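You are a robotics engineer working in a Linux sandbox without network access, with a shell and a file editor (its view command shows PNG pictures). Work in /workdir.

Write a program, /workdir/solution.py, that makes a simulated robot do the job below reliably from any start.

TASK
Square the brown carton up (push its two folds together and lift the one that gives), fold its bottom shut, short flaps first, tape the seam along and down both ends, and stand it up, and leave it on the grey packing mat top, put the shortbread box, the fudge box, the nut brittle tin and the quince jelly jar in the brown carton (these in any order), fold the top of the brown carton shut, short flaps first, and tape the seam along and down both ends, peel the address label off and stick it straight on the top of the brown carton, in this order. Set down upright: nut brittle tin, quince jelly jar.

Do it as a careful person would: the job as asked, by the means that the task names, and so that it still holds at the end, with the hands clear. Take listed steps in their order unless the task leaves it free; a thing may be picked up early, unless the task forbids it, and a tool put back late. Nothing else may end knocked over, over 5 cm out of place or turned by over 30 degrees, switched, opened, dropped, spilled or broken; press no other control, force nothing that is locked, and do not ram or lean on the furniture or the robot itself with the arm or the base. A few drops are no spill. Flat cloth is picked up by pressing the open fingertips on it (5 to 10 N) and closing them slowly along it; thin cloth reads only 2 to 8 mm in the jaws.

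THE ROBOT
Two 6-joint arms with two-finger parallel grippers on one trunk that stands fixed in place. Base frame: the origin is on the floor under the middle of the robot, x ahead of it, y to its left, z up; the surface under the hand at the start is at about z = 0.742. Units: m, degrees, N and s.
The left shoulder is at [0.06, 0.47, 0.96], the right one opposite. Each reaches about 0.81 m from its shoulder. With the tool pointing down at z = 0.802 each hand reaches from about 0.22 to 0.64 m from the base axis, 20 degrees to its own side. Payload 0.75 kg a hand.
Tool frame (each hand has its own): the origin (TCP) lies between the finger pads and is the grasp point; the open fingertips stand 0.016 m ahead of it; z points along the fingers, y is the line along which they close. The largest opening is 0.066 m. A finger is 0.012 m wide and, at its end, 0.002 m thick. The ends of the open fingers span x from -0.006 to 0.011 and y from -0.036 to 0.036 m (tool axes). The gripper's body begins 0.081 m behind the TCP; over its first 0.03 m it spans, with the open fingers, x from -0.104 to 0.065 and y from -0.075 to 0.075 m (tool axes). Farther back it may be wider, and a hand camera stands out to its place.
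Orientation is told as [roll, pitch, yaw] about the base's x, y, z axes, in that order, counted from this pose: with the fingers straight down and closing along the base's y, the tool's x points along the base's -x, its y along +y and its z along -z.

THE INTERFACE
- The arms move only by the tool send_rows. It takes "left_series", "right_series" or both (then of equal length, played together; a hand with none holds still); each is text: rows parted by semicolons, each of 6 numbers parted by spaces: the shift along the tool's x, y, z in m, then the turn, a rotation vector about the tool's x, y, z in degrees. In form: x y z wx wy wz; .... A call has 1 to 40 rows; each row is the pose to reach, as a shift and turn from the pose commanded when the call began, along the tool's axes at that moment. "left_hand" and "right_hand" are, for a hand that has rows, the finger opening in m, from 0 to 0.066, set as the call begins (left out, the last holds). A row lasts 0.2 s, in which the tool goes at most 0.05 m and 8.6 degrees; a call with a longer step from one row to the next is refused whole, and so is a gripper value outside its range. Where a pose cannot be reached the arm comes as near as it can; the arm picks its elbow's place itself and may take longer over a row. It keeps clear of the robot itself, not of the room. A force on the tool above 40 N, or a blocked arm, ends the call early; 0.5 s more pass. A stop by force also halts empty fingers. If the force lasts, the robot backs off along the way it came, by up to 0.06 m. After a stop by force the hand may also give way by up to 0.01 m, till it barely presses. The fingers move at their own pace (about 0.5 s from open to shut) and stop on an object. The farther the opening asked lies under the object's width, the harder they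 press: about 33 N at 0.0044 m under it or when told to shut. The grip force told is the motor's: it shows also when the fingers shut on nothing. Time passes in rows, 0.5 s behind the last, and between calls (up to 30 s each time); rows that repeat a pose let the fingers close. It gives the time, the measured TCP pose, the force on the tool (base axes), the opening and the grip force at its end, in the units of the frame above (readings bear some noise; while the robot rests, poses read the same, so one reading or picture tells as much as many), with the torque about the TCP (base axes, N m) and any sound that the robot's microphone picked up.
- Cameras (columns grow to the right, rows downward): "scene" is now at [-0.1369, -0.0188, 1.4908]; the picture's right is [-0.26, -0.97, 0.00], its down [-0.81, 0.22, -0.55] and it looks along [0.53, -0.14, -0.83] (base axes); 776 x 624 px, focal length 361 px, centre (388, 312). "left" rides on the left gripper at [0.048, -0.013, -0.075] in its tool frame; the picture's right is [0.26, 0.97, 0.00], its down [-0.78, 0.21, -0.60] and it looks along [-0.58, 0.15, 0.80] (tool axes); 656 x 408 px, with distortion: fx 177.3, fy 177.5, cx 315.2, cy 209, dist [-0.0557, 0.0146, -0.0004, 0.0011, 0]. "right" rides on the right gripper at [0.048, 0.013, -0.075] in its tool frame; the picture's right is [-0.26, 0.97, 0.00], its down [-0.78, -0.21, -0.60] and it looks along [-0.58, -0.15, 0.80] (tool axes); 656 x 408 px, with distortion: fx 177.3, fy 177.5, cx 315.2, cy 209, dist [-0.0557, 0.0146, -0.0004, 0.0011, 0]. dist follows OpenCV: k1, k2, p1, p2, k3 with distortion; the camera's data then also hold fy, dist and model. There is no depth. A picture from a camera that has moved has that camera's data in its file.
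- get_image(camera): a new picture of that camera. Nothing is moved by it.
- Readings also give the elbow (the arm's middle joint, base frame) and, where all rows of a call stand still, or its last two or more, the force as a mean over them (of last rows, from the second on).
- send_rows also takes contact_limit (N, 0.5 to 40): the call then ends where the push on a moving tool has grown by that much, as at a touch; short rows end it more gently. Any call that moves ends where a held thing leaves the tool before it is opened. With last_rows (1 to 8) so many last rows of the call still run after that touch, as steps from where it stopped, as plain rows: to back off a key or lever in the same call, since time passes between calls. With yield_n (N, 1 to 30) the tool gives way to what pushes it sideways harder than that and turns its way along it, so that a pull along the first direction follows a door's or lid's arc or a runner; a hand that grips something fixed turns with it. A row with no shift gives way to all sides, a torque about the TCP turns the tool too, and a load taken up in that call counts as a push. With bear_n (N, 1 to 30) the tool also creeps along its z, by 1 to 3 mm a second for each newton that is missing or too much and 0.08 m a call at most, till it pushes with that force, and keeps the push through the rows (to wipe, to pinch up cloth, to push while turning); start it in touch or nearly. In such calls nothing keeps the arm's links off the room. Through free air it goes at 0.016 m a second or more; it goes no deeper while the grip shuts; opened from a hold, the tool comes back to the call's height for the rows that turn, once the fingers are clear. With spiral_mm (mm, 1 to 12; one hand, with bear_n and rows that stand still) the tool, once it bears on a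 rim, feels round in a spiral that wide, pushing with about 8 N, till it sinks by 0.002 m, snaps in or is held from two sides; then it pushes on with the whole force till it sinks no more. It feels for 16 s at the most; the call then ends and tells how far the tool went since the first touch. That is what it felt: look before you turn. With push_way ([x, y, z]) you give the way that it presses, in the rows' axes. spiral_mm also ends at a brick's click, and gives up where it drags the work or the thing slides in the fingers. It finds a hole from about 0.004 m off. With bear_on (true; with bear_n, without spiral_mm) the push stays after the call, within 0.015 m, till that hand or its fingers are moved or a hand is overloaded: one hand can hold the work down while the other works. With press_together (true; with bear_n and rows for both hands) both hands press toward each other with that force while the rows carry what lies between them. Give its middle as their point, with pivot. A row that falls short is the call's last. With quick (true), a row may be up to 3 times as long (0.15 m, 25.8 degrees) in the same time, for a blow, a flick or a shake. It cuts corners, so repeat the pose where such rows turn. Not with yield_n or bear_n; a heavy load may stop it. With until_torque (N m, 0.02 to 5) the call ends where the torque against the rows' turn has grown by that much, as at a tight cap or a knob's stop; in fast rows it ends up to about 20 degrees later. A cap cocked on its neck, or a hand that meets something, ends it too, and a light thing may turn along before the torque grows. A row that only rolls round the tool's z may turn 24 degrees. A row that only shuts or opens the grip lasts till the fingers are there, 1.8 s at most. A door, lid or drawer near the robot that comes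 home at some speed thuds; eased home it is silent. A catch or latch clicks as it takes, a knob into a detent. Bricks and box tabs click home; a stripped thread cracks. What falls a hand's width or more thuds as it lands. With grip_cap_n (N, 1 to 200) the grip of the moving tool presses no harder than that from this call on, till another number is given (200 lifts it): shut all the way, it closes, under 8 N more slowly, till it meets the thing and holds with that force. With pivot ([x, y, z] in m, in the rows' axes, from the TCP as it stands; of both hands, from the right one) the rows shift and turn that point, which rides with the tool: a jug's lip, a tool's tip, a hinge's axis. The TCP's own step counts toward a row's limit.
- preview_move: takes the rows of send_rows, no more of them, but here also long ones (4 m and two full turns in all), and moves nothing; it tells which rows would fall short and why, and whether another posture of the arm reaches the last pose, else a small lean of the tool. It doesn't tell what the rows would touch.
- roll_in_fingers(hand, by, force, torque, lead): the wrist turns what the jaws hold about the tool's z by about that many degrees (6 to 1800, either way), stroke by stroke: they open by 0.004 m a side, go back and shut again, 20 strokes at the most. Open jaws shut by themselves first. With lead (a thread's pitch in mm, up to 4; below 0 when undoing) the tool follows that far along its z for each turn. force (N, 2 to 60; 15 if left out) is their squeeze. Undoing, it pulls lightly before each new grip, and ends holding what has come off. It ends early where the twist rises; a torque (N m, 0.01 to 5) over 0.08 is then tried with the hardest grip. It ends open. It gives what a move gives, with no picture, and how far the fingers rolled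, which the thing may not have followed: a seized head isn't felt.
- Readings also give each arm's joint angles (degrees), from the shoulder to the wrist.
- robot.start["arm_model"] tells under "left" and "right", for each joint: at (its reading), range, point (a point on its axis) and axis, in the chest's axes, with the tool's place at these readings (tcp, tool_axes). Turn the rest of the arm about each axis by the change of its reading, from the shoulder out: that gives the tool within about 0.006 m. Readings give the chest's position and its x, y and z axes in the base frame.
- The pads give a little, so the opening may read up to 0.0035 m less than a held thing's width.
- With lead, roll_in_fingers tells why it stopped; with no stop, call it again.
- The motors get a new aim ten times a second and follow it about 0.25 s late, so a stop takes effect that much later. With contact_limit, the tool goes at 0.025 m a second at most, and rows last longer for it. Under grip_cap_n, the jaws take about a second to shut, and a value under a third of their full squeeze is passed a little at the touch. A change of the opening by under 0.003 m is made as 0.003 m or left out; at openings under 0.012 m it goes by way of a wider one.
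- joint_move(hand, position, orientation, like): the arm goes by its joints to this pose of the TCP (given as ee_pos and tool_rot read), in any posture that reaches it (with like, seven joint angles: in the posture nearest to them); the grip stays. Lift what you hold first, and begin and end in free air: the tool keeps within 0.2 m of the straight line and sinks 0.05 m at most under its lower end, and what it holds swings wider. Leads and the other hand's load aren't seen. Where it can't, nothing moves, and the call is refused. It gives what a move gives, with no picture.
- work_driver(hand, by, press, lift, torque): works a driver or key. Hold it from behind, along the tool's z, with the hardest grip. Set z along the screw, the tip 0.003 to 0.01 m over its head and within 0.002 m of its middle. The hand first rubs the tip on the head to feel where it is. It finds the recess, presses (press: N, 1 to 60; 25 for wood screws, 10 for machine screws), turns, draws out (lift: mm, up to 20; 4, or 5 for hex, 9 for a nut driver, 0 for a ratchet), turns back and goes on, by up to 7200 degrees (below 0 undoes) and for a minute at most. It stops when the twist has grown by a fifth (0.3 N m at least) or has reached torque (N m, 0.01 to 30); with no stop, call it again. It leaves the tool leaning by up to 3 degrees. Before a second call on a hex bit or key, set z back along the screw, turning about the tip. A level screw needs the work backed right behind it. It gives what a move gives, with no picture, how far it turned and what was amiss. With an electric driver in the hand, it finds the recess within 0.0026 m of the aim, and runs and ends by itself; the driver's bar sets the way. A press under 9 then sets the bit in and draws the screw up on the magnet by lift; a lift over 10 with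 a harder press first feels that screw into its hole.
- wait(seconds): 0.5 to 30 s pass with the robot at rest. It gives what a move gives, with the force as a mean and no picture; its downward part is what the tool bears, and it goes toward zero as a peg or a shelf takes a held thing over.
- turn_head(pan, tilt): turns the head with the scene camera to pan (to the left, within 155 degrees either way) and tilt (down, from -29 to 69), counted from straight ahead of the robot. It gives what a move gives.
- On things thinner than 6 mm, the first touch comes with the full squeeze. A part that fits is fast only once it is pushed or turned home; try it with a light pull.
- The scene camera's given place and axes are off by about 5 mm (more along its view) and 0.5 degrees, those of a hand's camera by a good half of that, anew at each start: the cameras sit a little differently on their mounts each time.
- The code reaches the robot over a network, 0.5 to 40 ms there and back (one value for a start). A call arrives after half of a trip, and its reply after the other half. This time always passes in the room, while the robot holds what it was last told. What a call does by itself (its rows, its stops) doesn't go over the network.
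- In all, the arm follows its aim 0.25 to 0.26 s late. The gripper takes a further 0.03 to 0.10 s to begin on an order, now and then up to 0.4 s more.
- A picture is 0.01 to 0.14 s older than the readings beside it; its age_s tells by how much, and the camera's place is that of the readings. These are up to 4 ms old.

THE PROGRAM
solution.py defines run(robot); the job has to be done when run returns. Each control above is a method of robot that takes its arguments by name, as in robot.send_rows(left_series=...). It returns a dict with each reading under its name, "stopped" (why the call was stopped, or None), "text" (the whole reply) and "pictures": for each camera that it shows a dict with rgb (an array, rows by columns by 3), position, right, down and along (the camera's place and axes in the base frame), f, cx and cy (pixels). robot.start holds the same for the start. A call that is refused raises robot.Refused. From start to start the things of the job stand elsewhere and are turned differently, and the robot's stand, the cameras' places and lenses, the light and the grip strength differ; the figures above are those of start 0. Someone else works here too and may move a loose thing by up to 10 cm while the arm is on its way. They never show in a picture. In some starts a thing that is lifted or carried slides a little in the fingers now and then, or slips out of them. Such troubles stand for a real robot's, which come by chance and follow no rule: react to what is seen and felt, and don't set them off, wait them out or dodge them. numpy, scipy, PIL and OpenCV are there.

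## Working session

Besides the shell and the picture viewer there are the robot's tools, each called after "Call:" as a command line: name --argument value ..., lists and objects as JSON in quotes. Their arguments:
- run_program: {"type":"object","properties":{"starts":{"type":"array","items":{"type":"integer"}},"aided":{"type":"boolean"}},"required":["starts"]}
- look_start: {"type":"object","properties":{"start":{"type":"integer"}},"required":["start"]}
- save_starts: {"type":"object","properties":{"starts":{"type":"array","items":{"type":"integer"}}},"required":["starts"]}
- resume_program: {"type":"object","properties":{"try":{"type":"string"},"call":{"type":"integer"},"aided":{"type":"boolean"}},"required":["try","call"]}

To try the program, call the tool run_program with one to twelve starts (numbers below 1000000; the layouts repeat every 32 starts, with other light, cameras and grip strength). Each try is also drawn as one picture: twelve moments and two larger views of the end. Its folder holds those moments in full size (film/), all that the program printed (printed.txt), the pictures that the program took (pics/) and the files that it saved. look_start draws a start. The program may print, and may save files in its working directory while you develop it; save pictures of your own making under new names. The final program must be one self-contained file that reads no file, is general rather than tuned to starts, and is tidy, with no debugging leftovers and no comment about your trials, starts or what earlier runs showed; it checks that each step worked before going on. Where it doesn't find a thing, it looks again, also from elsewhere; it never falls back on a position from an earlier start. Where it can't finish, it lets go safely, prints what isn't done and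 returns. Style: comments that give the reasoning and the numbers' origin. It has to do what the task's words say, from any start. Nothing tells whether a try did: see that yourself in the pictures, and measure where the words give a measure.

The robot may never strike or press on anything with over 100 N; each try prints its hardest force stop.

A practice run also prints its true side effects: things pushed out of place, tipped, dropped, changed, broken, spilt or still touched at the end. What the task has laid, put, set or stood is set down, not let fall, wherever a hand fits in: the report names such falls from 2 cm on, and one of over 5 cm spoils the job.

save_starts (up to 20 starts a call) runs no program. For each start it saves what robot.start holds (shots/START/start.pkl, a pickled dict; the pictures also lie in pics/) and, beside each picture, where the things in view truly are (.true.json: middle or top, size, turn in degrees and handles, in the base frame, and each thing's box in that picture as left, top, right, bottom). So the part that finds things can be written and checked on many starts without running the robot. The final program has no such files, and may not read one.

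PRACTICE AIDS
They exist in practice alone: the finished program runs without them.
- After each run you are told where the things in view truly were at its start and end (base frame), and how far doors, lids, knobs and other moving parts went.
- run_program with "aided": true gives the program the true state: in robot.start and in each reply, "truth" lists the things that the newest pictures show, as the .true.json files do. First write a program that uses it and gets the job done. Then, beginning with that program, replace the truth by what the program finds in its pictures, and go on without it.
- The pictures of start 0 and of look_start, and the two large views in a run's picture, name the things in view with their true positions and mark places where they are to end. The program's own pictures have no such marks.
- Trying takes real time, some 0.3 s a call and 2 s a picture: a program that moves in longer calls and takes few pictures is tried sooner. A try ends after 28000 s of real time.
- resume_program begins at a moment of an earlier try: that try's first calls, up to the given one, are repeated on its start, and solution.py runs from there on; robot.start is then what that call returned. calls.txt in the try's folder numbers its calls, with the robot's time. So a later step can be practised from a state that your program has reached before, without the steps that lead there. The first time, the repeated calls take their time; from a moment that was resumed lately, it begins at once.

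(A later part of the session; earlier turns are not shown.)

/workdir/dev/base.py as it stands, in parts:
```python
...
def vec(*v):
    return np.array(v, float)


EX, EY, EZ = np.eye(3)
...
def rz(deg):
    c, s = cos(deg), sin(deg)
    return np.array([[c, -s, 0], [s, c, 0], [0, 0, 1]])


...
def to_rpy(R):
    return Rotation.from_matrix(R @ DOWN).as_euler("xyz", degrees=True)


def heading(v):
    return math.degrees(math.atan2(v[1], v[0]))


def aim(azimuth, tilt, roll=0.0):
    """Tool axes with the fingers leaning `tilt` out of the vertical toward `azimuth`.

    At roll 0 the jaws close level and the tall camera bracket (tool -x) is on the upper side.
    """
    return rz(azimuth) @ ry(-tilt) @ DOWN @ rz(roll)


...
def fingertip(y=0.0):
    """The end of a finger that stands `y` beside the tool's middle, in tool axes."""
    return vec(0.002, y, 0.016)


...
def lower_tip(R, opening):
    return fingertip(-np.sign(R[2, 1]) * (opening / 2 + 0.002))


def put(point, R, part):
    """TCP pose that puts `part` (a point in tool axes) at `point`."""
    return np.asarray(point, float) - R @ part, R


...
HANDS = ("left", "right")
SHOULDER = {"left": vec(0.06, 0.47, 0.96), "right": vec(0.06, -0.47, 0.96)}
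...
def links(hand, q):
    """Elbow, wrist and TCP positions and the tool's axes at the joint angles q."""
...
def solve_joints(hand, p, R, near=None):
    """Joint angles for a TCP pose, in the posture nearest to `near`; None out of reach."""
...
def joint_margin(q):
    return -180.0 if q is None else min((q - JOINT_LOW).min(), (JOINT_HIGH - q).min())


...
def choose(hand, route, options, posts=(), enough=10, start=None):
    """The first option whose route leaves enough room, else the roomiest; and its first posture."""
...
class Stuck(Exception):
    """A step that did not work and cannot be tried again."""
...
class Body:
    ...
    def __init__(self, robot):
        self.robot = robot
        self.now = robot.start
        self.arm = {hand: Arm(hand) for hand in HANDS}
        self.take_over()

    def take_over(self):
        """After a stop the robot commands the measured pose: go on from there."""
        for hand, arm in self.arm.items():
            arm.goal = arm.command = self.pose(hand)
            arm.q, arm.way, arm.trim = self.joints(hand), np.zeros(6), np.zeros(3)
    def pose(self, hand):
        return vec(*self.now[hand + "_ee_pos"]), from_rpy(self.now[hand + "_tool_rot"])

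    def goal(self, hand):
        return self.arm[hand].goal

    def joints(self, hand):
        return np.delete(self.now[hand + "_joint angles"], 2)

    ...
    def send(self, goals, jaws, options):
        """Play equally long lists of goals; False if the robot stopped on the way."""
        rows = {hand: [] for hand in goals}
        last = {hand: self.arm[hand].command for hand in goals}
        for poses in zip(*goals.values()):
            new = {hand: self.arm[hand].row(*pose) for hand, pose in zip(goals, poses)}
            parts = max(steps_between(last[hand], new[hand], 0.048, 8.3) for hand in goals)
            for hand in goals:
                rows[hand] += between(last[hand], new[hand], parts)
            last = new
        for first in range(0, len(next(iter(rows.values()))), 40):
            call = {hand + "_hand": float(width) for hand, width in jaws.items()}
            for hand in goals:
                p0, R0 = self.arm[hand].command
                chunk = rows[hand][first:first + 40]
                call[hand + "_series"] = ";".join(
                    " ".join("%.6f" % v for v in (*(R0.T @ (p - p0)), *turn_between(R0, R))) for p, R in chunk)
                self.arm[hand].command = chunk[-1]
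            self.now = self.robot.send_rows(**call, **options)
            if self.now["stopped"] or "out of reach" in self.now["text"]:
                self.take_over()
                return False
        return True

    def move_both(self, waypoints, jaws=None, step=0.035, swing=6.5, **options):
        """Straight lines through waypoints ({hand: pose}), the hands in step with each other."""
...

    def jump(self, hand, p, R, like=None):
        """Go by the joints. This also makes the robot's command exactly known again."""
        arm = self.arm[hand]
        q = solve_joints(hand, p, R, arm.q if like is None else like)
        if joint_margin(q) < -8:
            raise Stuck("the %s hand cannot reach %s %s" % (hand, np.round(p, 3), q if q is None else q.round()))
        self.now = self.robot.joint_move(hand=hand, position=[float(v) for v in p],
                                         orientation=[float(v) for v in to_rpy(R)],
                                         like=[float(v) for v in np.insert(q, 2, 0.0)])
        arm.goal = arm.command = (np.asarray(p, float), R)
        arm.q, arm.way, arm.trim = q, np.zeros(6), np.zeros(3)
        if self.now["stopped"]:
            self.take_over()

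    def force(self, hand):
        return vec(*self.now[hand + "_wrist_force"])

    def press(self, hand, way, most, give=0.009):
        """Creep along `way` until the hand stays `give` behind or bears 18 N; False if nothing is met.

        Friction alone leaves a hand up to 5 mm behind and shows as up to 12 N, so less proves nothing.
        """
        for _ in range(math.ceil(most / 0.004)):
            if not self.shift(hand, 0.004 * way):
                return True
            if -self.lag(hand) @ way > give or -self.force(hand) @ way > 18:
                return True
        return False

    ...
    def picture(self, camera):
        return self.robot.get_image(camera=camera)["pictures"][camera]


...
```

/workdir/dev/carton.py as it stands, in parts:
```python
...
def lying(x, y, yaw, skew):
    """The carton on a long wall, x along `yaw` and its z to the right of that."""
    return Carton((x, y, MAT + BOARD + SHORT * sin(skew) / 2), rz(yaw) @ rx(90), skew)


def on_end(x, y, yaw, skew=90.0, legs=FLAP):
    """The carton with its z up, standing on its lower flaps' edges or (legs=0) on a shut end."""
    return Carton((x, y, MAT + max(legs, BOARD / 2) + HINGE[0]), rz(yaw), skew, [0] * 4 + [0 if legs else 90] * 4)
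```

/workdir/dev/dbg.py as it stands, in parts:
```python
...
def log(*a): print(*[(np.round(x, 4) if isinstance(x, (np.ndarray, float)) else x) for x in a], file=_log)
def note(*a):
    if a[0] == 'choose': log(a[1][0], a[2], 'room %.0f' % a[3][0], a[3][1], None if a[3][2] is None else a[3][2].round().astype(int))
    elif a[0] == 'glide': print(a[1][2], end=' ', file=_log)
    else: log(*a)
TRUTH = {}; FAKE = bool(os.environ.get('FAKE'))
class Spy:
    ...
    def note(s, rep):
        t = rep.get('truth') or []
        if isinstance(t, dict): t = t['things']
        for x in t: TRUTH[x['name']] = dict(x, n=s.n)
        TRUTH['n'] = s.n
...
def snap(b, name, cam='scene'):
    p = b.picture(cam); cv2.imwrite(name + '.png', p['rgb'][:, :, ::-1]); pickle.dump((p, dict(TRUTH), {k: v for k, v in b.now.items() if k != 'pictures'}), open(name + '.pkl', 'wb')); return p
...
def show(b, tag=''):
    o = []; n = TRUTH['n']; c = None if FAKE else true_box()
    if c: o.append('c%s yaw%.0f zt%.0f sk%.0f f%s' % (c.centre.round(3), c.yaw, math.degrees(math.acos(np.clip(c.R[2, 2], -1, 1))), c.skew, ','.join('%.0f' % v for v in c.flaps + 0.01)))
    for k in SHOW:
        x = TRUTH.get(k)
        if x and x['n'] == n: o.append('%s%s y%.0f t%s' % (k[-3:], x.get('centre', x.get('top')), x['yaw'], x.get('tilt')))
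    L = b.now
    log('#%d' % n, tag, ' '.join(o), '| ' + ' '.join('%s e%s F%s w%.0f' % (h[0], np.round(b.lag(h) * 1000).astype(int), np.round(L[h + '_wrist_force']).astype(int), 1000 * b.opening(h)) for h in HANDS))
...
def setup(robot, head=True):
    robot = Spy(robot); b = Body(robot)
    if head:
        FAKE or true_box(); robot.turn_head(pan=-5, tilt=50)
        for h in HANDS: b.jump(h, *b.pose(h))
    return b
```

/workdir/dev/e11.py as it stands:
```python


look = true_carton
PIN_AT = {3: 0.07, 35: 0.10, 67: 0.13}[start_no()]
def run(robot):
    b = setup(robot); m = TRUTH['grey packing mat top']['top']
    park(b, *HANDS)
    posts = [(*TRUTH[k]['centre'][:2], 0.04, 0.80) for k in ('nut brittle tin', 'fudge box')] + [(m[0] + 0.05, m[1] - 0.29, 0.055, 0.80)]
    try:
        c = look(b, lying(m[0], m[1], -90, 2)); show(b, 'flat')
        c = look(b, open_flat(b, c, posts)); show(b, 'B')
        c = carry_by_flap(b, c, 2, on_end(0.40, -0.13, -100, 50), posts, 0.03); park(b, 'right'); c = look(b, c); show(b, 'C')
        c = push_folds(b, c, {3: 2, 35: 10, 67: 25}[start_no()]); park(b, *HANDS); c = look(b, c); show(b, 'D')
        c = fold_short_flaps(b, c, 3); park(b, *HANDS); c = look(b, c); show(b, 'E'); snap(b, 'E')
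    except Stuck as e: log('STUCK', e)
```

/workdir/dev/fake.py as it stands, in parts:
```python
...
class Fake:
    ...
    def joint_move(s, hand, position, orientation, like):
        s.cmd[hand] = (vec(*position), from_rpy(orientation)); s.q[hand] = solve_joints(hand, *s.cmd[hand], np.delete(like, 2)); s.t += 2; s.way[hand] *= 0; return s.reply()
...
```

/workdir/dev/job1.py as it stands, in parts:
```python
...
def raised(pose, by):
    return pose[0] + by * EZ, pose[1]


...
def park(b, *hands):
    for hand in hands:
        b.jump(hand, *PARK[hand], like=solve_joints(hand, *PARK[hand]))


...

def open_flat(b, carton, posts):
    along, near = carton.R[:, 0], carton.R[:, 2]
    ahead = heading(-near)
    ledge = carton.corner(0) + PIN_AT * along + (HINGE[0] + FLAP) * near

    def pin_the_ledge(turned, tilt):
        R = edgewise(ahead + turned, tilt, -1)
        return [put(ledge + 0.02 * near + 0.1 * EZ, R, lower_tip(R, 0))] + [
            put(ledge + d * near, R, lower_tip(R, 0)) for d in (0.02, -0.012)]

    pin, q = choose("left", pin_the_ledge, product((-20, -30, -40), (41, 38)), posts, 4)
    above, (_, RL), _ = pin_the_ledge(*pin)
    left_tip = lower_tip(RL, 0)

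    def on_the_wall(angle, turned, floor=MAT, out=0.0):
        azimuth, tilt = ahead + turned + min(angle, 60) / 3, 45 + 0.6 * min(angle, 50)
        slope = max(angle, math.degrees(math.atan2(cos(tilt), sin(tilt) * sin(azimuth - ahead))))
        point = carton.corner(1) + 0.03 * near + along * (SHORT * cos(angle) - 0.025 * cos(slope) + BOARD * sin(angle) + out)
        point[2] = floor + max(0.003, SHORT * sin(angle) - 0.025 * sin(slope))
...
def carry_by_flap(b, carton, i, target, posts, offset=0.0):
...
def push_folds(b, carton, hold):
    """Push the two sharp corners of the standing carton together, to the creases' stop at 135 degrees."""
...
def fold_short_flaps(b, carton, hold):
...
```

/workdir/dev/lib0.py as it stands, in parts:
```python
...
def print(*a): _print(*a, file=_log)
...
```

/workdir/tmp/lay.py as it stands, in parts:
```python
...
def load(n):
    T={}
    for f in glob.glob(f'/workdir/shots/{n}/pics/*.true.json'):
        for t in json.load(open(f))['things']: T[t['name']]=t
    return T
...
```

```bash
cd /workdir; python3 - <<'E'
import re
s=open('dev/base.py').read()
s=s.replace('''        self.take_over()

    def take_over(self):
        """After a stop the robot commands the measured pose: go on from there."""
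        for hand, arm in self.arm.items():
''','''        self.take_over(HANDS)

    def take_over(self, hands):
        """After a stop the robot commands the measured pose: go on from there."""
        for hand in hands:
            arm = self.arm[hand]
''')
s=s.replace('''            if self.now["stopped"] or "out of reach" in self.now["text"]:
                self.take_over()
                return False
''','''            if "out of reach" in self.now["text"]:
                self.take_over(goals)
                raise Stuck("a move fell short")
            if self.now["stopped"]:
                self.take_over(goals)
                return False
''')
old=s[s.index('    def jump(self'):s.index('    def force(self')]
new='''    def jump(self, hand, p, R, like=None):
        """Go by the joints. This also makes the robot's command exactly known again."""
        arm = self.arm[hand]
        q = solve_joints(hand, p, R, arm.q if like is None else like)
        if joint_margin(q) < -8:
            raise Stuck("the %s hand cannot reach %s %s" % (hand, np.round(p, 3), q if q is None else q.round()))
        # A long way may be refused whole: then go by way of the joints' halfway angles, wrist raised.
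        halfway = (arm.q + q) / 2
        halfway[1:3] = np.minimum(halfway[1:3], (0, 100))
        if not (self.by_joints(hand, q) or self.by_joints(hand, halfway) and self.by_joints(hand, q)):
            raise Stuck("the %s arm finds no way to %s" % (hand, np.round(p, 3)))

    def by_joints(self, hand, q):
        p, R = links(hand, q)[2:]
        try:
            self.now = self.robot.joint_move(hand=hand, position=p.tolist(), orientation=to_rpy(R).tolist(),
                                             like=np.insert(q, 2, 0.0).tolist())
        except self.robot.Refused:
            note("refused", hand, self.arm[hand].q.round(), q.round())
            return False
        arm = self.arm[hand]
        arm.goal = arm.command = (p, R)
        arm.q, arm.way, arm.trim = q, np.zeros(6), np.zeros(3)
        if self.now["stopped"]:
            self.take_over([hand])
        return not self.now["stopped"]

'''
s=s.replace(old,new)
open('dev/base.py','w').write(s)
s=open('dev/job1.py').read()
s=s.replace('''put(ledge + d * near, R, lower_tip(R, 0)) for d in (0.02, -0.012)]''','''put(ledge + d * near - 0.015 * EZ, R, lower_tip(R, 0)) for d in (0.02, -0.012)]''')
s=s.replace("product((-20, -30, -40), (41, 38)), posts, 4)","product((0, -10, -20), (41, 38, 35)), posts, 6)")
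open('dev/job1.py','w').write(s)
E
sed -i 's/^PIN_AT = .*/PIN_AT = 0.11/' dev/e11.py; ./mk job1 e11; python3 dev/fake.py 3; cut -c1-150 tmp/fake/log.txt | grep -v '^#'
```

```text
fake 3 ok: calls 68 time 110
l pin_the_ledge room 4 (-20, 35) [ 73  36  84 -40  46 -12]
r lift_the_fold room 25 (50,) [  10    4  132 -103  -28  -16]
6.7 -0.0 -0.0 -0.0 -0.0 -0.0 -0.0 -0.0 -0.0 mat 0.743 0.743 hover 0.0075
ledge 0.0
r carry_the_carton room 15 (20, 60, 1) [ 33  29 149 -28 -78 -71]
l push_a_fold room 29 (60,) [  43    3  109 -113  -30   99]
r push_a_fold room 21 (60,) [  -3   15   92   56   96 -114]
l fold_a_short_flap room 23 (180, 28) [36 27 72 55 64 97]
r fold_a_short_flap room 41 (180, 28) [  5 -10 122  60  65  79]
```

```bash
cd /workdir; cat tmp/lay.py | head -40; python3 - <<'E'
import json,glob
for n in range(32):
    T={}
    for f in glob.glob(f'shots/{n}/pics/*.true.json'):
        for t in json.load(open(f))['things']: T[t['name']]=t
    m=T['grey packing mat top']['top']
    def g(k):
        x=T.get(k)
        return '%5.2f,%5.2f'%(x['centre'][0]-m[0],x['centre'][1]-m[1]) if x else '     -     '
    ins=T.get('brown carton inside')
    print('%2d'%n,'mat %.2f %.2f'%tuple(m[:2]),'yaw',ins and ins['yaw'],'wall',g('brown carton'),'sb',g('shortbread box'),'fu',g('fudge box'),'tin',g('nut brittle tin'),'jar',g('quince jelly jar'),'fd',g('label feeder'),T.get('label feeder',{}).get('yaw'))
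E
```

```text
import json,glob,numpy as np,cv2
def load(n):
    T={}
    for f in glob.glob(f'/workdir/shots/{n}/pics/*.true.json'):
        for t in json.load(open(f))['things']: T[t['name']]=t
    return T
if __name__=='__main__':
    S=260; W,H=300,170
    img=np.full((H*8,W*4,3),255,np.uint8)
    for n in range(32):
        T=load(n); ox,oy=(n%4)*W,(n//4)*H
        P=lambda p:(int(ox+(0.5-p[1])*S),int(oy+(0.8-p[0])*S))
        def rect(c,sz,yaw,col,th=-1):
            a=np.radians(yaw); u=np.array([np.cos(a),np.sin(a)]); v=np.array([-u[1],u[0]]); c=np.array(c[:2])
            pts=np.array([P(c+u*sz[0]/2*i+v*sz[1]/2*j) for i,j in((1,1),(1,-1),(-1,-1),(-1,1))])
            cv2.fillPoly(img,[pts],col) if th<0 else cv2.polylines(img,[pts],True,col,th)
        m=T['grey packing mat top']; rect(m['top'],m['size'],m['yaw'],(190,190,190))
        i=T.get('brown carton inside')
        if i:
            a=np.radians(i['yaw']); u=np.array([np.cos(a),np.sin(a)]); v=np.array([-u[1],u[0]])
            rect(np.array(i['top'][:2])+v*0.045+u*0.075,(0.37,0.252),i['yaw'],(60,120,180),1)
        for k,col in(('shortbread box',(0,140,0)),('fudge box',(200,100,255)),('label feeder',(40,40,40))):
            if k in T: rect(T[k]['centre'],T[k]['size'],T[k]['yaw'],col)
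        if 'address label' in T: k='address label'; rect(T[k]['centre'],T[k]['size'],T[k]['yaw'],(0,220,220),1)
        for k,col in(('nut brittle tin',(200,0,0)),('quince jelly jar',(0,140,255)),('red tape gun',(0,0,255))):
            if k in T: cv2.circle(img,P(T[k]['centre']),int(0.025*S),col,-1)
        for r in(0.6,0.7):
            pts=np.array([P((0.06+r*np.cos(a),0.47+r*np.sin(a))) for a in np.radians(np.arange(-78,0,3))]); cv2.polylines(img,[pts],False,(255,150,150),1)
        cv2.line(img,P((0.18,0.5)),P((0.18,-0.6)),(0,0,0),1); cv2.line(img,P((0.18,0)),P((0.2,0)),(0,0,0),1)
        cv2.putText(img,str(n),(ox+3,oy+20),0,0.6,(0,0,0),2)
    cv2.imwrite('tmp/lay.png',img)
 0 mat 0.41 -0.16 yaw -90.0 wall      -      sb -0.09, 0.37 fu -0.10, 0.27 tin -0.00, 0.23 jar  0.04, 0.39 fd  0.15, 0.31 -90.0
 1 mat 0.51 -0.21 yaw -96.0 wall      -      sb -0.00, 0.37 fu -0.09, 0.29 tin  0.01, 0.26 jar -0.18, 0.18 fd      -      None
 2 mat 0.46 -0.16 yaw -112.0 wall      -      sb -0.11, 0.38 fu -0.11, 0.27 tin -0.01, 0.26 jar  0.02, 0.37 fd  0.16, 0.29 -112.0
 3 mat 0.46 -0.11 yaw -90.0 wall      -      sb -0.09, 0.36 fu -0.14, 0.27 tin -0.04, 0.24 jar  0.02, 0.38 fd  0.15, 0.31 -90.0
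 4 mat 0.46 -0.16 yaw -90.0 wall      -      sb -0.04, 0.38 fu -0.15, 0.27 tin  0.03, 0.28 jar  0.03, 0.40 fd  0.15, 0.31 -90.0
 5 mat 0.41 -0.21 yaw -89.0 wall -0.02, 0.03 sb -0.09, 0.38 fu -0.11, 0.27 tin  0.04, 0.26 jar  0.04, 0.33 fd      -      None
 6 mat 0.46 -0.16 yaw -90.0 wall      -      sb -0.12, 0.38 fu -0.12, 0.30 tin -0.03, 0.27 jar -0.02, 0.36 fd  0.13, 0.33 -120.0
 7 mat 0.46 -0.16 yaw -78.0 wall -0.04,-0.01 sb -0.11, 0.37 fu -0.14, 0.26 tin  0.00, 0.27 jar  0.01, 0.37 fd      -      None
 8 mat 0.46 -0.21 yaw -79.0 wall      -      sb -0.11, 0.35 fu -0.13, 0.24 tin  0.19, 0.09 jar  0.02, 0.35 fd  0.14, 0.30 -115.0
 9 mat 0.46 -0.16 yaw -102.0 wall      -      sb -0.07, 0.38 fu -0.07, 0.27 tin  0.03, 0.28 jar  0.04, 0.37 fd  0.23, 0.29 -72.0
10 mat 0.41 -0.26 yaw -122.0 wall      -      sb -0.10, 0.39 fu -0.08, 0.27 tin  0.02, 0.26 jar  0.02, 0.36 fd  0.17, 0.30 -95.0
11 mat 0.41 -0.21 yaw -90.0 wall -0.07, 0.04 sb -0.10, 0.36 fu -0.11, 0.26 tin  0.06, 0.29 jar  0.04, 0.39 fd      -      None
12 mat 0.46 -0.16 yaw -91.0 wall  0.04, 0.05 sb -0.08, 0.35 fu -0.11, 0.27 tin -0.01, 0.26 jar  0.08, 0.34 fd      -      None
13 mat 0.41 -0.21 yaw -102.0 wall -0.01,-0.02 sb -0.06, 0.36 fu -0.08, 0.25 tin  0.19, 0.14 jar  0.06, 0.28 fd      -      None
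14 mat 0.41 -0.06 yaw -90.0 wall  0.00, 0.07 sb -0.08, 0.36 fu -0.12, 0.26 tin -0.00, 0.27 jar  0.03, 0.36 fd      -      None
15 mat 0.46 -0.26 yaw -57.0 wall -0.03, 0.06 sb -0.10, 0.34 fu -0.15, 0.25 tin -0.04, 0.26 jar  0.02, 0.36 fd      -      None
16 mat 0.51 -0.16 yaw -90.0 wall      -      sb -0.13, 0.35 fu -0.12, 0.23 tin  0.05, 0.24 jar  0.01, 0.33 fd      -      None
17 mat 0.46 -0.16 yaw -89.0 wall -0.02, 0.08 sb -0.07, 0.34 fu -0.13, 0.24 tin  0.07, 0.29 jar  0.04, 0.38 fd      -      None
18 mat 0.51 -0.21 yaw -96.0 wall      -      sb -0.10, 0.39 fu -0.12, 0.27 tin -0.03, 0.27 jar  0.02, 0.35 fd      -      None
19 mat 0.46 -0.16 yaw -61.0 wall      -      sb -0.11, 0.38 fu -0.08, 0.26 tin  0.04, 0.28 jar  0.06, 0.37 fd      -      None
20 mat 0.46 -0.21 yaw -68.0 wall -0.01, 0.01 sb -0.11, 0.36 fu -0.12, 0.24 tin  0.04, 0.30 jar  0.03, 0.39 fd      -      None
21 mat 0.46 -0.21 yaw -84.0 wall -0.06, 0.04 sb -0.11, 0.36 fu -0.14, 0.25 tin  0.05, 0.27 jar  0.00, 0.36 fd      -      None
22 mat 0.46 -0.16 yaw -75.0 wall -0.00, 0.04 sb -0.08, 0.38 fu -0.12, 0.28 tin  0.01, 0.26 jar  0.04, 0.33 fd  0.18, 0.33 -76.0
23 mat 0.51 -0.06 yaw -97.0 wall      -      sb -0.07, 0.40 fu -0.12, 0.29 tin  0.01, 0.28 jar  0.05, 0.39 fd  0.17, 0.30 -77.0
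24 mat 0.46 -0.26 yaw -111.0 wall -0.02,-0.02 sb -0.15, 0.38 fu -0.12, 0.23 tin  0.02, 0.29 jar -0.07, 0.35 fd      -      None
25 mat 0.46 -0.16 yaw -90.0 wall      -      sb -0.08, 0.37 fu -0.12, 0.26 tin  0.02, 0.26 jar  0.02, 0.36 fd  0.15, 0.31 -90.0
26 mat 0.46 -0.11 yaw -90.0 wall      -      sb -0.15, 0.33 fu -0.01, 0.26 tin  0.16, 0.18 jar  0.05, 0.41 fd      -      None
27 mat 0.46 -0.16 yaw -92.0 wall -0.04, 0.01 sb -0.10, 0.36 fu -0.14, 0.27 tin -0.01, 0.26 jar  0.05, 0.39 fd      -      None
28 mat 0.46 -0.11 yaw -94.0 wall      -      sb -0.10, 0.36 fu -0.10, 0.26 tin -0.00, 0.26 jar  0.03, 0.36 fd  0.16, 0.32 -124.0
29 mat 0.46 -0.26 yaw -91.0 wall -0.02, 0.04 sb -0.15, 0.36 fu -0.10, 0.24 tin  0.18, 0.19 jar -0.06, 0.33 fd  0.13, 0.34 -123.0
30 mat 0.46 -0.26 yaw -90.0 wall      -      sb -0.09, 0.36 fu -0.12, 0.25 tin -0.01, 0.26 jar  0.02, 0.38 fd      -      None
31 mat 0.51 -0.11 yaw -77.0 wall      -      sb -0.12, 0.39 fu -0.14, 0.26 tin -0.01, 0.27 jar  0.01, 0.36 fd      -      None
```

```bash
cd /workdir; python3 - <<'E'
s=open('dev/job1.py').read()
s=s.replace('''def open_flat(b''','''def drag_flat(b, carton, target, posts):
    """Slide the flat carton to `target` under two fingertips: they hold better on it than it does on the mat."""
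    plan = {}
    for hand, along in (("left", -0.13), ("right", 0.12)):
        def drag_the_carton(tilt, near):
            spots = [pose.centre + pose.R @ vec(along, 0.004, near) for pose in (carton, target)]
            R = aim(heading(spots[0] - SHOULDER[hand]), tilt)
            start, end = (put(spot, R, fingertip()) for spot in spots)
            return [raised(start, 0.12), raised(start, 0.015), raised(start, -0.012), raised(end, -0.012), raised(end, 0.1)]
        option, q = choose(hand, drag_the_carton, product((15, 30, 42), (0.03, 0.08, -0.03)), posts)
        plan[hand] = drag_the_carton(*option)
        b.jump(hand, *plan[hand][0], like=q)
    b.move_both([{hand: plan[hand][1] for hand in HANDS}], {hand: 0.0 for hand in HANDS})
    for hand in HANDS:
        if not b.press(hand, -EZ, 0.04, 0.006):
            raise Stuck("the %s hand does not find the flat carton" % hand)
    show(b, 'pressed')
    b.move_both([{hand: (b.goal(hand)[0] + plan[hand][3][0] - plan[hand][2][0], None) for hand in HANDS}], step=0.008)
    show(b, 'dragged')
    b.move_both([{hand: plan[hand][4] for hand in HANDS}])
    return target


def open_flat(b''')
open('dev/job1.py','w').write(s)
E
cat > dev/e11.py <<'E'


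look = true_carton
PIN_AT = 0.11
def run(robot):
    b = setup(robot); m = TRUTH['grey packing mat top']['top']
    park(b, *HANDS)
    if not FAKE: b.picture('scene')
    posts = [(*TRUTH[k]['centre'][:2], 0.04, 0.80) for k in ('nut brittle tin', 'fudge box')] + [(m[0] + 0.05, m[1] - 0.29, 0.055, 0.80)]
    try:
        c = lying(m[0], m[1], -90, 2)
        if FAKE:
            i = TRUTH['brown carton inside']; c = lying(*(vec(*i['top']) + rz(i['yaw']) @ vec(0.075, 0.045, 0))[:2], i['yaw'], 2)
        c = look(b, c); show(b, 'flat')
        c = drag_flat(b, c, lying(0.50, m[1] + 0.0, -100 if m[1] > -0.2 else -112, 2), posts); park(b, *HANDS); c = look(b, c); show(b, 'A')
        c = look(b, open_flat(b, c, posts)); show(b, 'B')
        c = carry_by_flap(b, c, 2, on_end(0.42, min(m[1] + 0.02, -0.08), -100, 50), posts, 0.03); park(b, 'right'); c = look(b, c); show(b, 'C')
        c = push_folds(b, c, 5); park(b, *HANDS); c = look(b, c); show(b, 'D')
        c = fold_short_flaps(b, c, 3); park(b, *HANDS); c = look(b, c); show(b, 'E'); snap(b, 'E')
    except Stuck as e: log('STUCK', e)
E
./mk job1 e11; for n in 3 10 23 11 15 29; do python3 dev/fake.py $n; cut -c1-150 tmp/fake/log.txt | grep -E 'room|STUCK'; done
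```

```text
fake 3 ok: calls 91 time 137
l drag_the_carton room 10 (15, 0.03) [51 40 64  0 61  0]
r drag_the_carton room 37 (15, 0.03) [ 33  14 107   0  44   0]
l pin_the_ledge room 12 (0, 41) [ 70  38  83 -50  48   0]
r lift_the_fold room 22 (50,) [ 16   3 133 -94 -17 -13]
r carry_the_carton room 15 (20, 60, 1) [ 42  29 144 -10 -73 -71]
l push_a_fold room 31 (60,) [  36    1  111 -111  -36   94]
r push_a_fold room 16 (60,) [   3   18   87   58   93 -109]
l fold_a_short_flap room 27 (180, 28) [30 26 74 56 68 94]
r fold_a_short_flap room 42 (180, 28) [ 12  -5 117  61  60  83]
fake 10 ok: calls 5 time 8
l drag_the_carton room -22 (42, 0.08) [61 48 59  0 32  0]
STUCK the left hand has no way to drag the carton
FAST JOINT 31 right [ 25.   5. 129. -94. -11.  -7.] [ 25.  11. 131. -60. -13. -42.]
fake 23 ok: calls 91 time 137
l drag_the_carton room 17 (15, 0.08) [52 42 60  0 63  0]
r drag_the_carton room 33 (15, 0.03) [ 30  15 106   0  44   0]
l pin_the_ledge room 12 (0, 41) [ 67  30  97 -55  43   6]
r lift_the_fold room 11 (50,) [ 25   6 130 -94 -11  -7]
r carry_the_carton room 11 (20, 30, 1) [  73   29  123 -118   57   74]
l push_a_fold room 32 (60,) [  34    0  112 -111  -37   92]
r push_a_fold room 15 (60,) [   4   19   87   58   92 -109]
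l fold_a_short_flap room 29 (180, 28) [29 25 75 56 68 92]
r fold_a_short_flap room 42 (180, 28) [ 14  -5 117  61  59  84]
fake 11 ok: calls 5 time 8
l drag_the_carton room -8 (30, 0.08) [71 37 73  0 40  0]
STUCK the left hand has no way to drag the carton
fake 15 ok: calls 5 time 8
l drag_the_carton room -20 (42, 0.08) [68 57 40  0 41  0]
STUCK the left hand has no way to drag the carton
fake 29 ok: calls 5 time 8
l drag_the_carton room -21 (42, 0.08) [65 49 57  0 33  0]
STUCK the left hand has no way to drag the carton
```

Call:
run_program --starts '[3,23,4]' --aided true

```text
start 3: the program ran to its end; ended at 93 s after 73 calls; force stops 0; side effects: none; picture: runs/023_start3/film.png
truly, at the start (base frame, m): grey packing mat top top [0.46, -0.11, 0.741], turned -90.0 degrees; shortbread box middle [0.375, 0.25, 0.76], turned -2.0 degrees; brown carton inside top [0.415, -0.035, 0.82], turned -90.0 degrees; fudge box middle [0.316, 0.156, 0.758], turned 25.0 degrees; nut brittle tin middle [0.424, 0.127, 0.771], turned -161.0 degrees; quince jelly jar middle [0.48, 0.274, 0.769], turned -54.0 degrees; address label middle [0.58, 0.2, 0.815], turned -90.0 degrees; brown carton front bottom flap middle [0.371, -0.035, 0.743], turned to 0.0 degrees (shut 90.0, open 0.0); brown carton left bottom flap middle [0.375, 0.0, 0.75], turned to 0.0 degrees (shut 90.0, open 0.0); brown carton back bottom flap middle [0.371, -0.185, 0.752], turned to 0.0 degrees (shut 90.0, open 0.0); brown carton left wall middle [0.46, 0.0, 0.75], turned to 2.0 degrees (shut 90.0, open 0.0); brown carton back wall middle [0.46, -0.185, 0.752], turned to 178.0 degrees (shut 90.0, open 0.0); label feeder middle [0.606, 0.2, 0.777], turned -90.0 degrees; brown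 carton left top flap middle [0.545, 0.0, 0.75], turned to 0.0 degrees (shut 90.0, open 0.0); brown carton front top flap middle [0.549, -0.035, 0.743], turned to 0.0 degrees (shut 90.0, open 0.0); brown carton back top flap middle [0.549, -0.185, 0.752], turned to 0.0 degrees (shut 90.0, open 0.0)
truly, at the end (base frame, m): brown carton middle [0.56, -0.021, 0.743], turned -99.0 degrees; grey packing mat top top [0.46, -0.11, 0.741], turned -90.0 degrees; shortbread box middle [0.375, 0.25, 0.76], turned -2.0 degrees; brown carton inside top [0.516, -0.014, 0.82], turned -99.0 degrees; fudge box middle [0.316, 0.156, 0.758], turned 25.0 degrees; nut brittle tin middle [0.424, 0.127, 0.771], turned -161.0 degrees; quince jelly jar middle [0.48, 0.274, 0.769], turned -54.0 degrees; address label middle [0.58, 0.2, 0.815], turned -90.0 degrees; brown carton left wall middle [0.567, 0.024, 0.785], turned to 30.4 degrees (shut 90.0, open 0.0); brown carton left bottom flap middle [0.483, 0.037, 0.785], turned to 0.1 degrees (shut 90.0, open 0.0); brown carton left top flap middle [0.651, 0.011, 0.785], turned to 0.0 degrees (shut 90.0, open 0.0); label feeder middle [0.606, 0.2, 0.777], turned -90.0 degrees; brown carton front bottom flap middle [0.472, -0.008, 0.743], turned to 0.2 degrees (shut 90.0, open 0.0); brown carton back wall middle [0.54, -0.149, 0.823], turned to 149.6 degrees (shut 90.0, open 0.0); brown carton back bottom flap middle [0.452, -0.135, 0.822], turned to 1.5 degrees (shut 90.0, open 0.0); brown carton back top flap middle [0.627, -0.163, 0.823], turned to 0.0 degrees (shut 90.0, open 0.0)
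truly, parts that move: brown carton front bottom flap turns from 90 (shut) to 0 (open) degrees: 0 at the start, -0.1 to 0.2 on the way, 0.2 at the end; brown carton left bottom flap turns from 90 (shut) to 0 (open) degrees: 0 at the start, 0 to 0.1 on the way, 0.1 at the end; brown carton back bottom flap turns from 90 (shut) to 0 (open) degrees: 0 at the start, 0 to 2.4 on the way, 1.5 at the end; brown carton left wall turns from 90 (shut) to 0 (open) degrees: 2 at the start, 2 to 102.8 on the way, 30.4 at the end; brown carton back wall turns from 90 (shut) to 0 (open) degrees: 178 at the start, 77.2 to 178 on the way, 149.6 at the end; brown carton left top flap turns from 90 (shut) to 0 (open) degrees: 0 at the start, 0 to 0 on the way, 0 at the end; brown carton front top flap turns from 90 (shut) to 0 (open) degrees: 0 at the start, -1 to 0 on the way, -1 at the end; brown carton back top flap turns from 90 (shut) to 0 (open) degrees: 0 at the start, 0 to 0 on the way, 0 at the end

start 23: the program ran to its end; ended at 78 s after 64 calls; force stops 0; side effects: parcel back bottom is still touched; picture: runs/023_start23/film.png
truly, at the start (base frame, m): grey packing mat top top [0.51, -0.06, 0.741], turned -90.0 degrees; shortbread box middle [0.437, 0.335, 0.76], turned 176.0 degrees; brown carton inside top [0.457, -0.053, 0.82], turned -97.0 degrees; fudge box middle [0.385, 0.235, 0.758], turned 139.0 degrees; nut brittle tin middle [0.523, 0.219, 0.771], turned 6.0 degrees; quince jelly jar middle [0.558, 0.329, 0.769], turned -101.0 degrees; address label middle [0.655, 0.234, 0.815], turned -77.0 degrees; brown carton front bottom flap middle [0.413, -0.048, 0.743], turned to 0.0 degrees (shut 90.0, open 0.0); brown carton left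 bottom flap middle [0.421, -0.013, 0.75], turned to 0.0 degrees (shut 90.0, open 0.0); brown carton back bottom flap middle [0.394, -0.196, 0.752], turned to 0.0 degrees (shut 90.0, open 0.0); brown carton left wall middle [0.505, -0.024, 0.75], turned to 2.0 degrees (shut 90.0, open 0.0); brown carton back wall middle [0.482, -0.207, 0.752], turned to 178.0 degrees (shut 90.0, open 0.0); brown carton left top flap middle [0.59, -0.034, 0.75], turned to 0.0 degrees (shut 90.0, open 0.0); brown carton front top flap middle [0.589, -0.07, 0.743], turned to 0.0 degrees (shut 90.0, open 0.0); brown carton back top flap middle [0.571, -0.218, 0.752], turned to 0.0 degrees (shut 90.0, open 0.0); label feeder middle [0.68, 0.24, 0.777], turned -77.0 degrees
truly, at the end (base frame, m): brown carton middle [0.475, 0.032, 0.823], turned -95.0 degrees; shortbread box middle [0.437, 0.335, 0.76], turned 176.0 degrees; brown carton inside top [0.489, 0.028, 0.911], turned -95.0 degrees; fudge box middle [0.385, 0.235, 0.758], turned 139.0 degrees; nut brittle tin middle [0.523, 0.219, 0.771], turned 6.0 degrees; quince jelly jar middle [0.558, 0.329, 0.769], turned -101.0 degrees; address label middle [0.655, 0.234, 0.815], turned -77.0 degrees; brown carton back bottom flap middle [0.457, -0.09, 0.952], turned to -4.8 degrees (shut 90.0, open 0.0); brown carton right bottom flap middle [0.422, -0.138, 0.907], turned to -1.1 degrees (shut 90.0, open 0.0); brown carton back wall middle [0.524, -0.094, 0.893], turned to 142.7 degrees (shut 90.0, open 0.0); brown carton front bottom flap middle [0.407, 0.037, 0.879], turned to 0.2 degrees (shut 90.0, open 0.0); brown carton right wall middle [0.489, -0.142, 0.854], turned to 37.3 degrees (shut 90.0, open 0.0); brown carton left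 bottom flap middle [0.445, 0.084, 0.916], turned to 0.4 degrees (shut 90.0, open 0.0); brown carton left wall middle [0.511, 0.079, 0.862], turned to 37.3 degrees (shut 90.0, open 0.0); brown carton back top flap middle [0.593, -0.099, 0.837], turned to 0.1 degrees (shut 90.0, open 0.0); brown carton right top flap middle [0.554, -0.146, 0.8], turned to 0.7 degrees (shut 90.0, open 0.0)
truly, parts that move: brown carton front bottom flap turns from 90 (shut) to 0 (open) degrees: 0 at the start, -0.1 to 0.2 on the way, 0.2 at the end; brown carton left bottom flap turns from 90 (shut) to 0 (open) degrees: 0 at the start, 0 to 0.4 on the way, 0.4 at the end; brown carton back bottom flap turns from 90 (shut) to 0 (open) degrees: 0 at the start, -8.5 to 0 on the way, -4.8 at the end; brown carton left wall turns from 90 (shut) to 0 (open) degrees: 2 at the start, 2 to 102.5 on the way, 37.3 at the end; brown carton back wall turns from 90 (shut) to 0 (open) degrees: 178 at the start, 77.5 to 178 on the way, 142.7 at the end; brown carton left top flap turns from 90 (shut) to 0 (open) degrees: 0 at the start, 0 to 0 on the way, 0 at the end; brown carton front top flap turns from 90 (shut) to 0 (open) degrees: 0 at the start, 0 to 2.7 on the way, 2.6 at the end; brown carton back top flap turns from 90 (shut) to 0 (open) degrees: 0 at the start, 0 to 0.1 on the way, 0.1 at the end

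start 4: the program ran to its end; ended at 118 s after 81 calls; force stops 0; side effects: none; picture: runs/023_start4/film.png
truly, at the start (base frame, m): grey packing mat top top [0.46, -0.16, 0.741], turned -90.0 degrees; shortbread box middle [0.419, 0.221, 0.76], turned -85.0 degrees; brown carton inside top [0.415, -0.085, 0.82], turned -90.0 degrees; fudge box middle [0.31, 0.113, 0.758], turned 94.0 degrees; nut brittle tin middle [0.491, 0.116, 0.771], turned -117.0 degrees; quince jelly jar middle [0.486, 0.243, 0.769], turned -96.0 degrees; address label middle [0.58, 0.15, 0.815], turned -90.0 degrees; brown carton left bottom flap middle [0.375, -0.05, 0.75], turned to 0.0 degrees (shut 90.0, open 0.0); brown carton front bottom flap middle [0.371, -0.085, 0.743], turned to 0.0 degrees (shut 90.0, open 0.0); brown carton back bottom flap middle [0.371, -0.235, 0.752], turned to 0.0 degrees (shut 90.0, open 0.0); brown carton left wall middle [0.46, -0.05, 0.75], turned to 2.0 degrees (shut 90.0, open 0.0); brown carton back wall middle [0.46, -0.235, 0.752], turned to 178.0 degrees (shut 90.0, open 0.0); label feeder middle [0.606, 0.15, 0.777], turned -90.0 degrees; brown carton left top flap middle [0.545, -0.05, 0.75], turned to 0.0 degrees (shut 90.0, open 0.0); brown carton front top flap middle [0.549, -0.085, 0.743], turned to 0.0 degrees (shut 90.0, open 0.0)
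truly, at the end (base frame, m): brown carton middle [0.315, -0.133, 0.868], turned -129.0 degrees; grey packing mat top top [0.46, -0.16, 0.741], turned -90.0 degrees; shortbread box middle [0.419, 0.221, 0.76], turned -85.0 degrees; brown carton inside top [0.375, -0.181, 0.913], turned -129.0 degrees; fudge box middle [0.31, 0.113, 0.758], turned 94.0 degrees; nut brittle tin middle [0.491, 0.116, 0.771], turned -117.0 degrees; quince jelly jar middle [0.486, 0.243, 0.769], turned -96.0 degrees; address label middle [0.58, 0.15, 0.815], turned -90.0 degrees; brown carton right bottom flap middle [0.31, -0.263, 0.953], turned to 0.1 degrees (shut 90.0, open 0.0); brown carton right wall middle [0.31, -0.263, 0.868], turned to 95.1 degrees (shut 90.0, open 0.0); brown carton back bottom flap middle [0.444, -0.218, 0.957], turned to -1.2 degrees (shut 90.0, open 0.0); brown carton front bottom flap middle [0.315, -0.133, 0.957], turned to 0.0 degrees (shut 90.0, open 0.0); brown carton back wall middle [0.444, -0.218, 0.868], turned to 84.9 degrees (shut 90.0, open 0.0); brown carton right top flap middle [0.31, -0.263, 0.783], turned to 0.3 degrees (shut 90.0, open 0.0); red tape gun middle [0.479, -0.463, 0.769], turned 5.0 degrees; brown carton left bottom flap middle [0.449, -0.088, 0.953], turned to 0.2 degrees (shut 90.0, open 0.0)
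truly, parts that move: brown carton left bottom flap turns from 90 (shut) to 0 (open) degrees: 0 at the start, 0 to 0.4 on the way, 0.2 at the end; brown carton front bottom flap turns from 90 (shut) to 0 (open) degrees: 0 at the start, -0.1 to 1.4 on the way, 0 at the end; brown carton back bottom flap turns from 90 (shut) to 0 (open) degrees: 0 at the start, -9 to 1 on the way, -1.2 at the end; brown carton left wall turns from 90 (shut) to 0 (open) degrees: 2 at the start, 2 to 130.8 on the way, 95.1 at the end; brown carton back wall turns from 90 (shut) to 0 (open) degrees: 178 at the start, 49.2 to 178 on the way, 84.9 at the end; brown carton left top flap turns from 90 (shut) to 0 (open) degrees: 0 at the start, 0 to 0 on the way, -0 at the end; brown carton front top flap turns from 90 (shut) to 0 (open) degrees: 0 at the start, 0 to 1.3 on the way, 1.3 at the end; brown carton back top flap turns from 90 (shut) to 0 (open) degrees: 0 at the start, -0.4 to 0.8 on the way, 0.7 at the end
```

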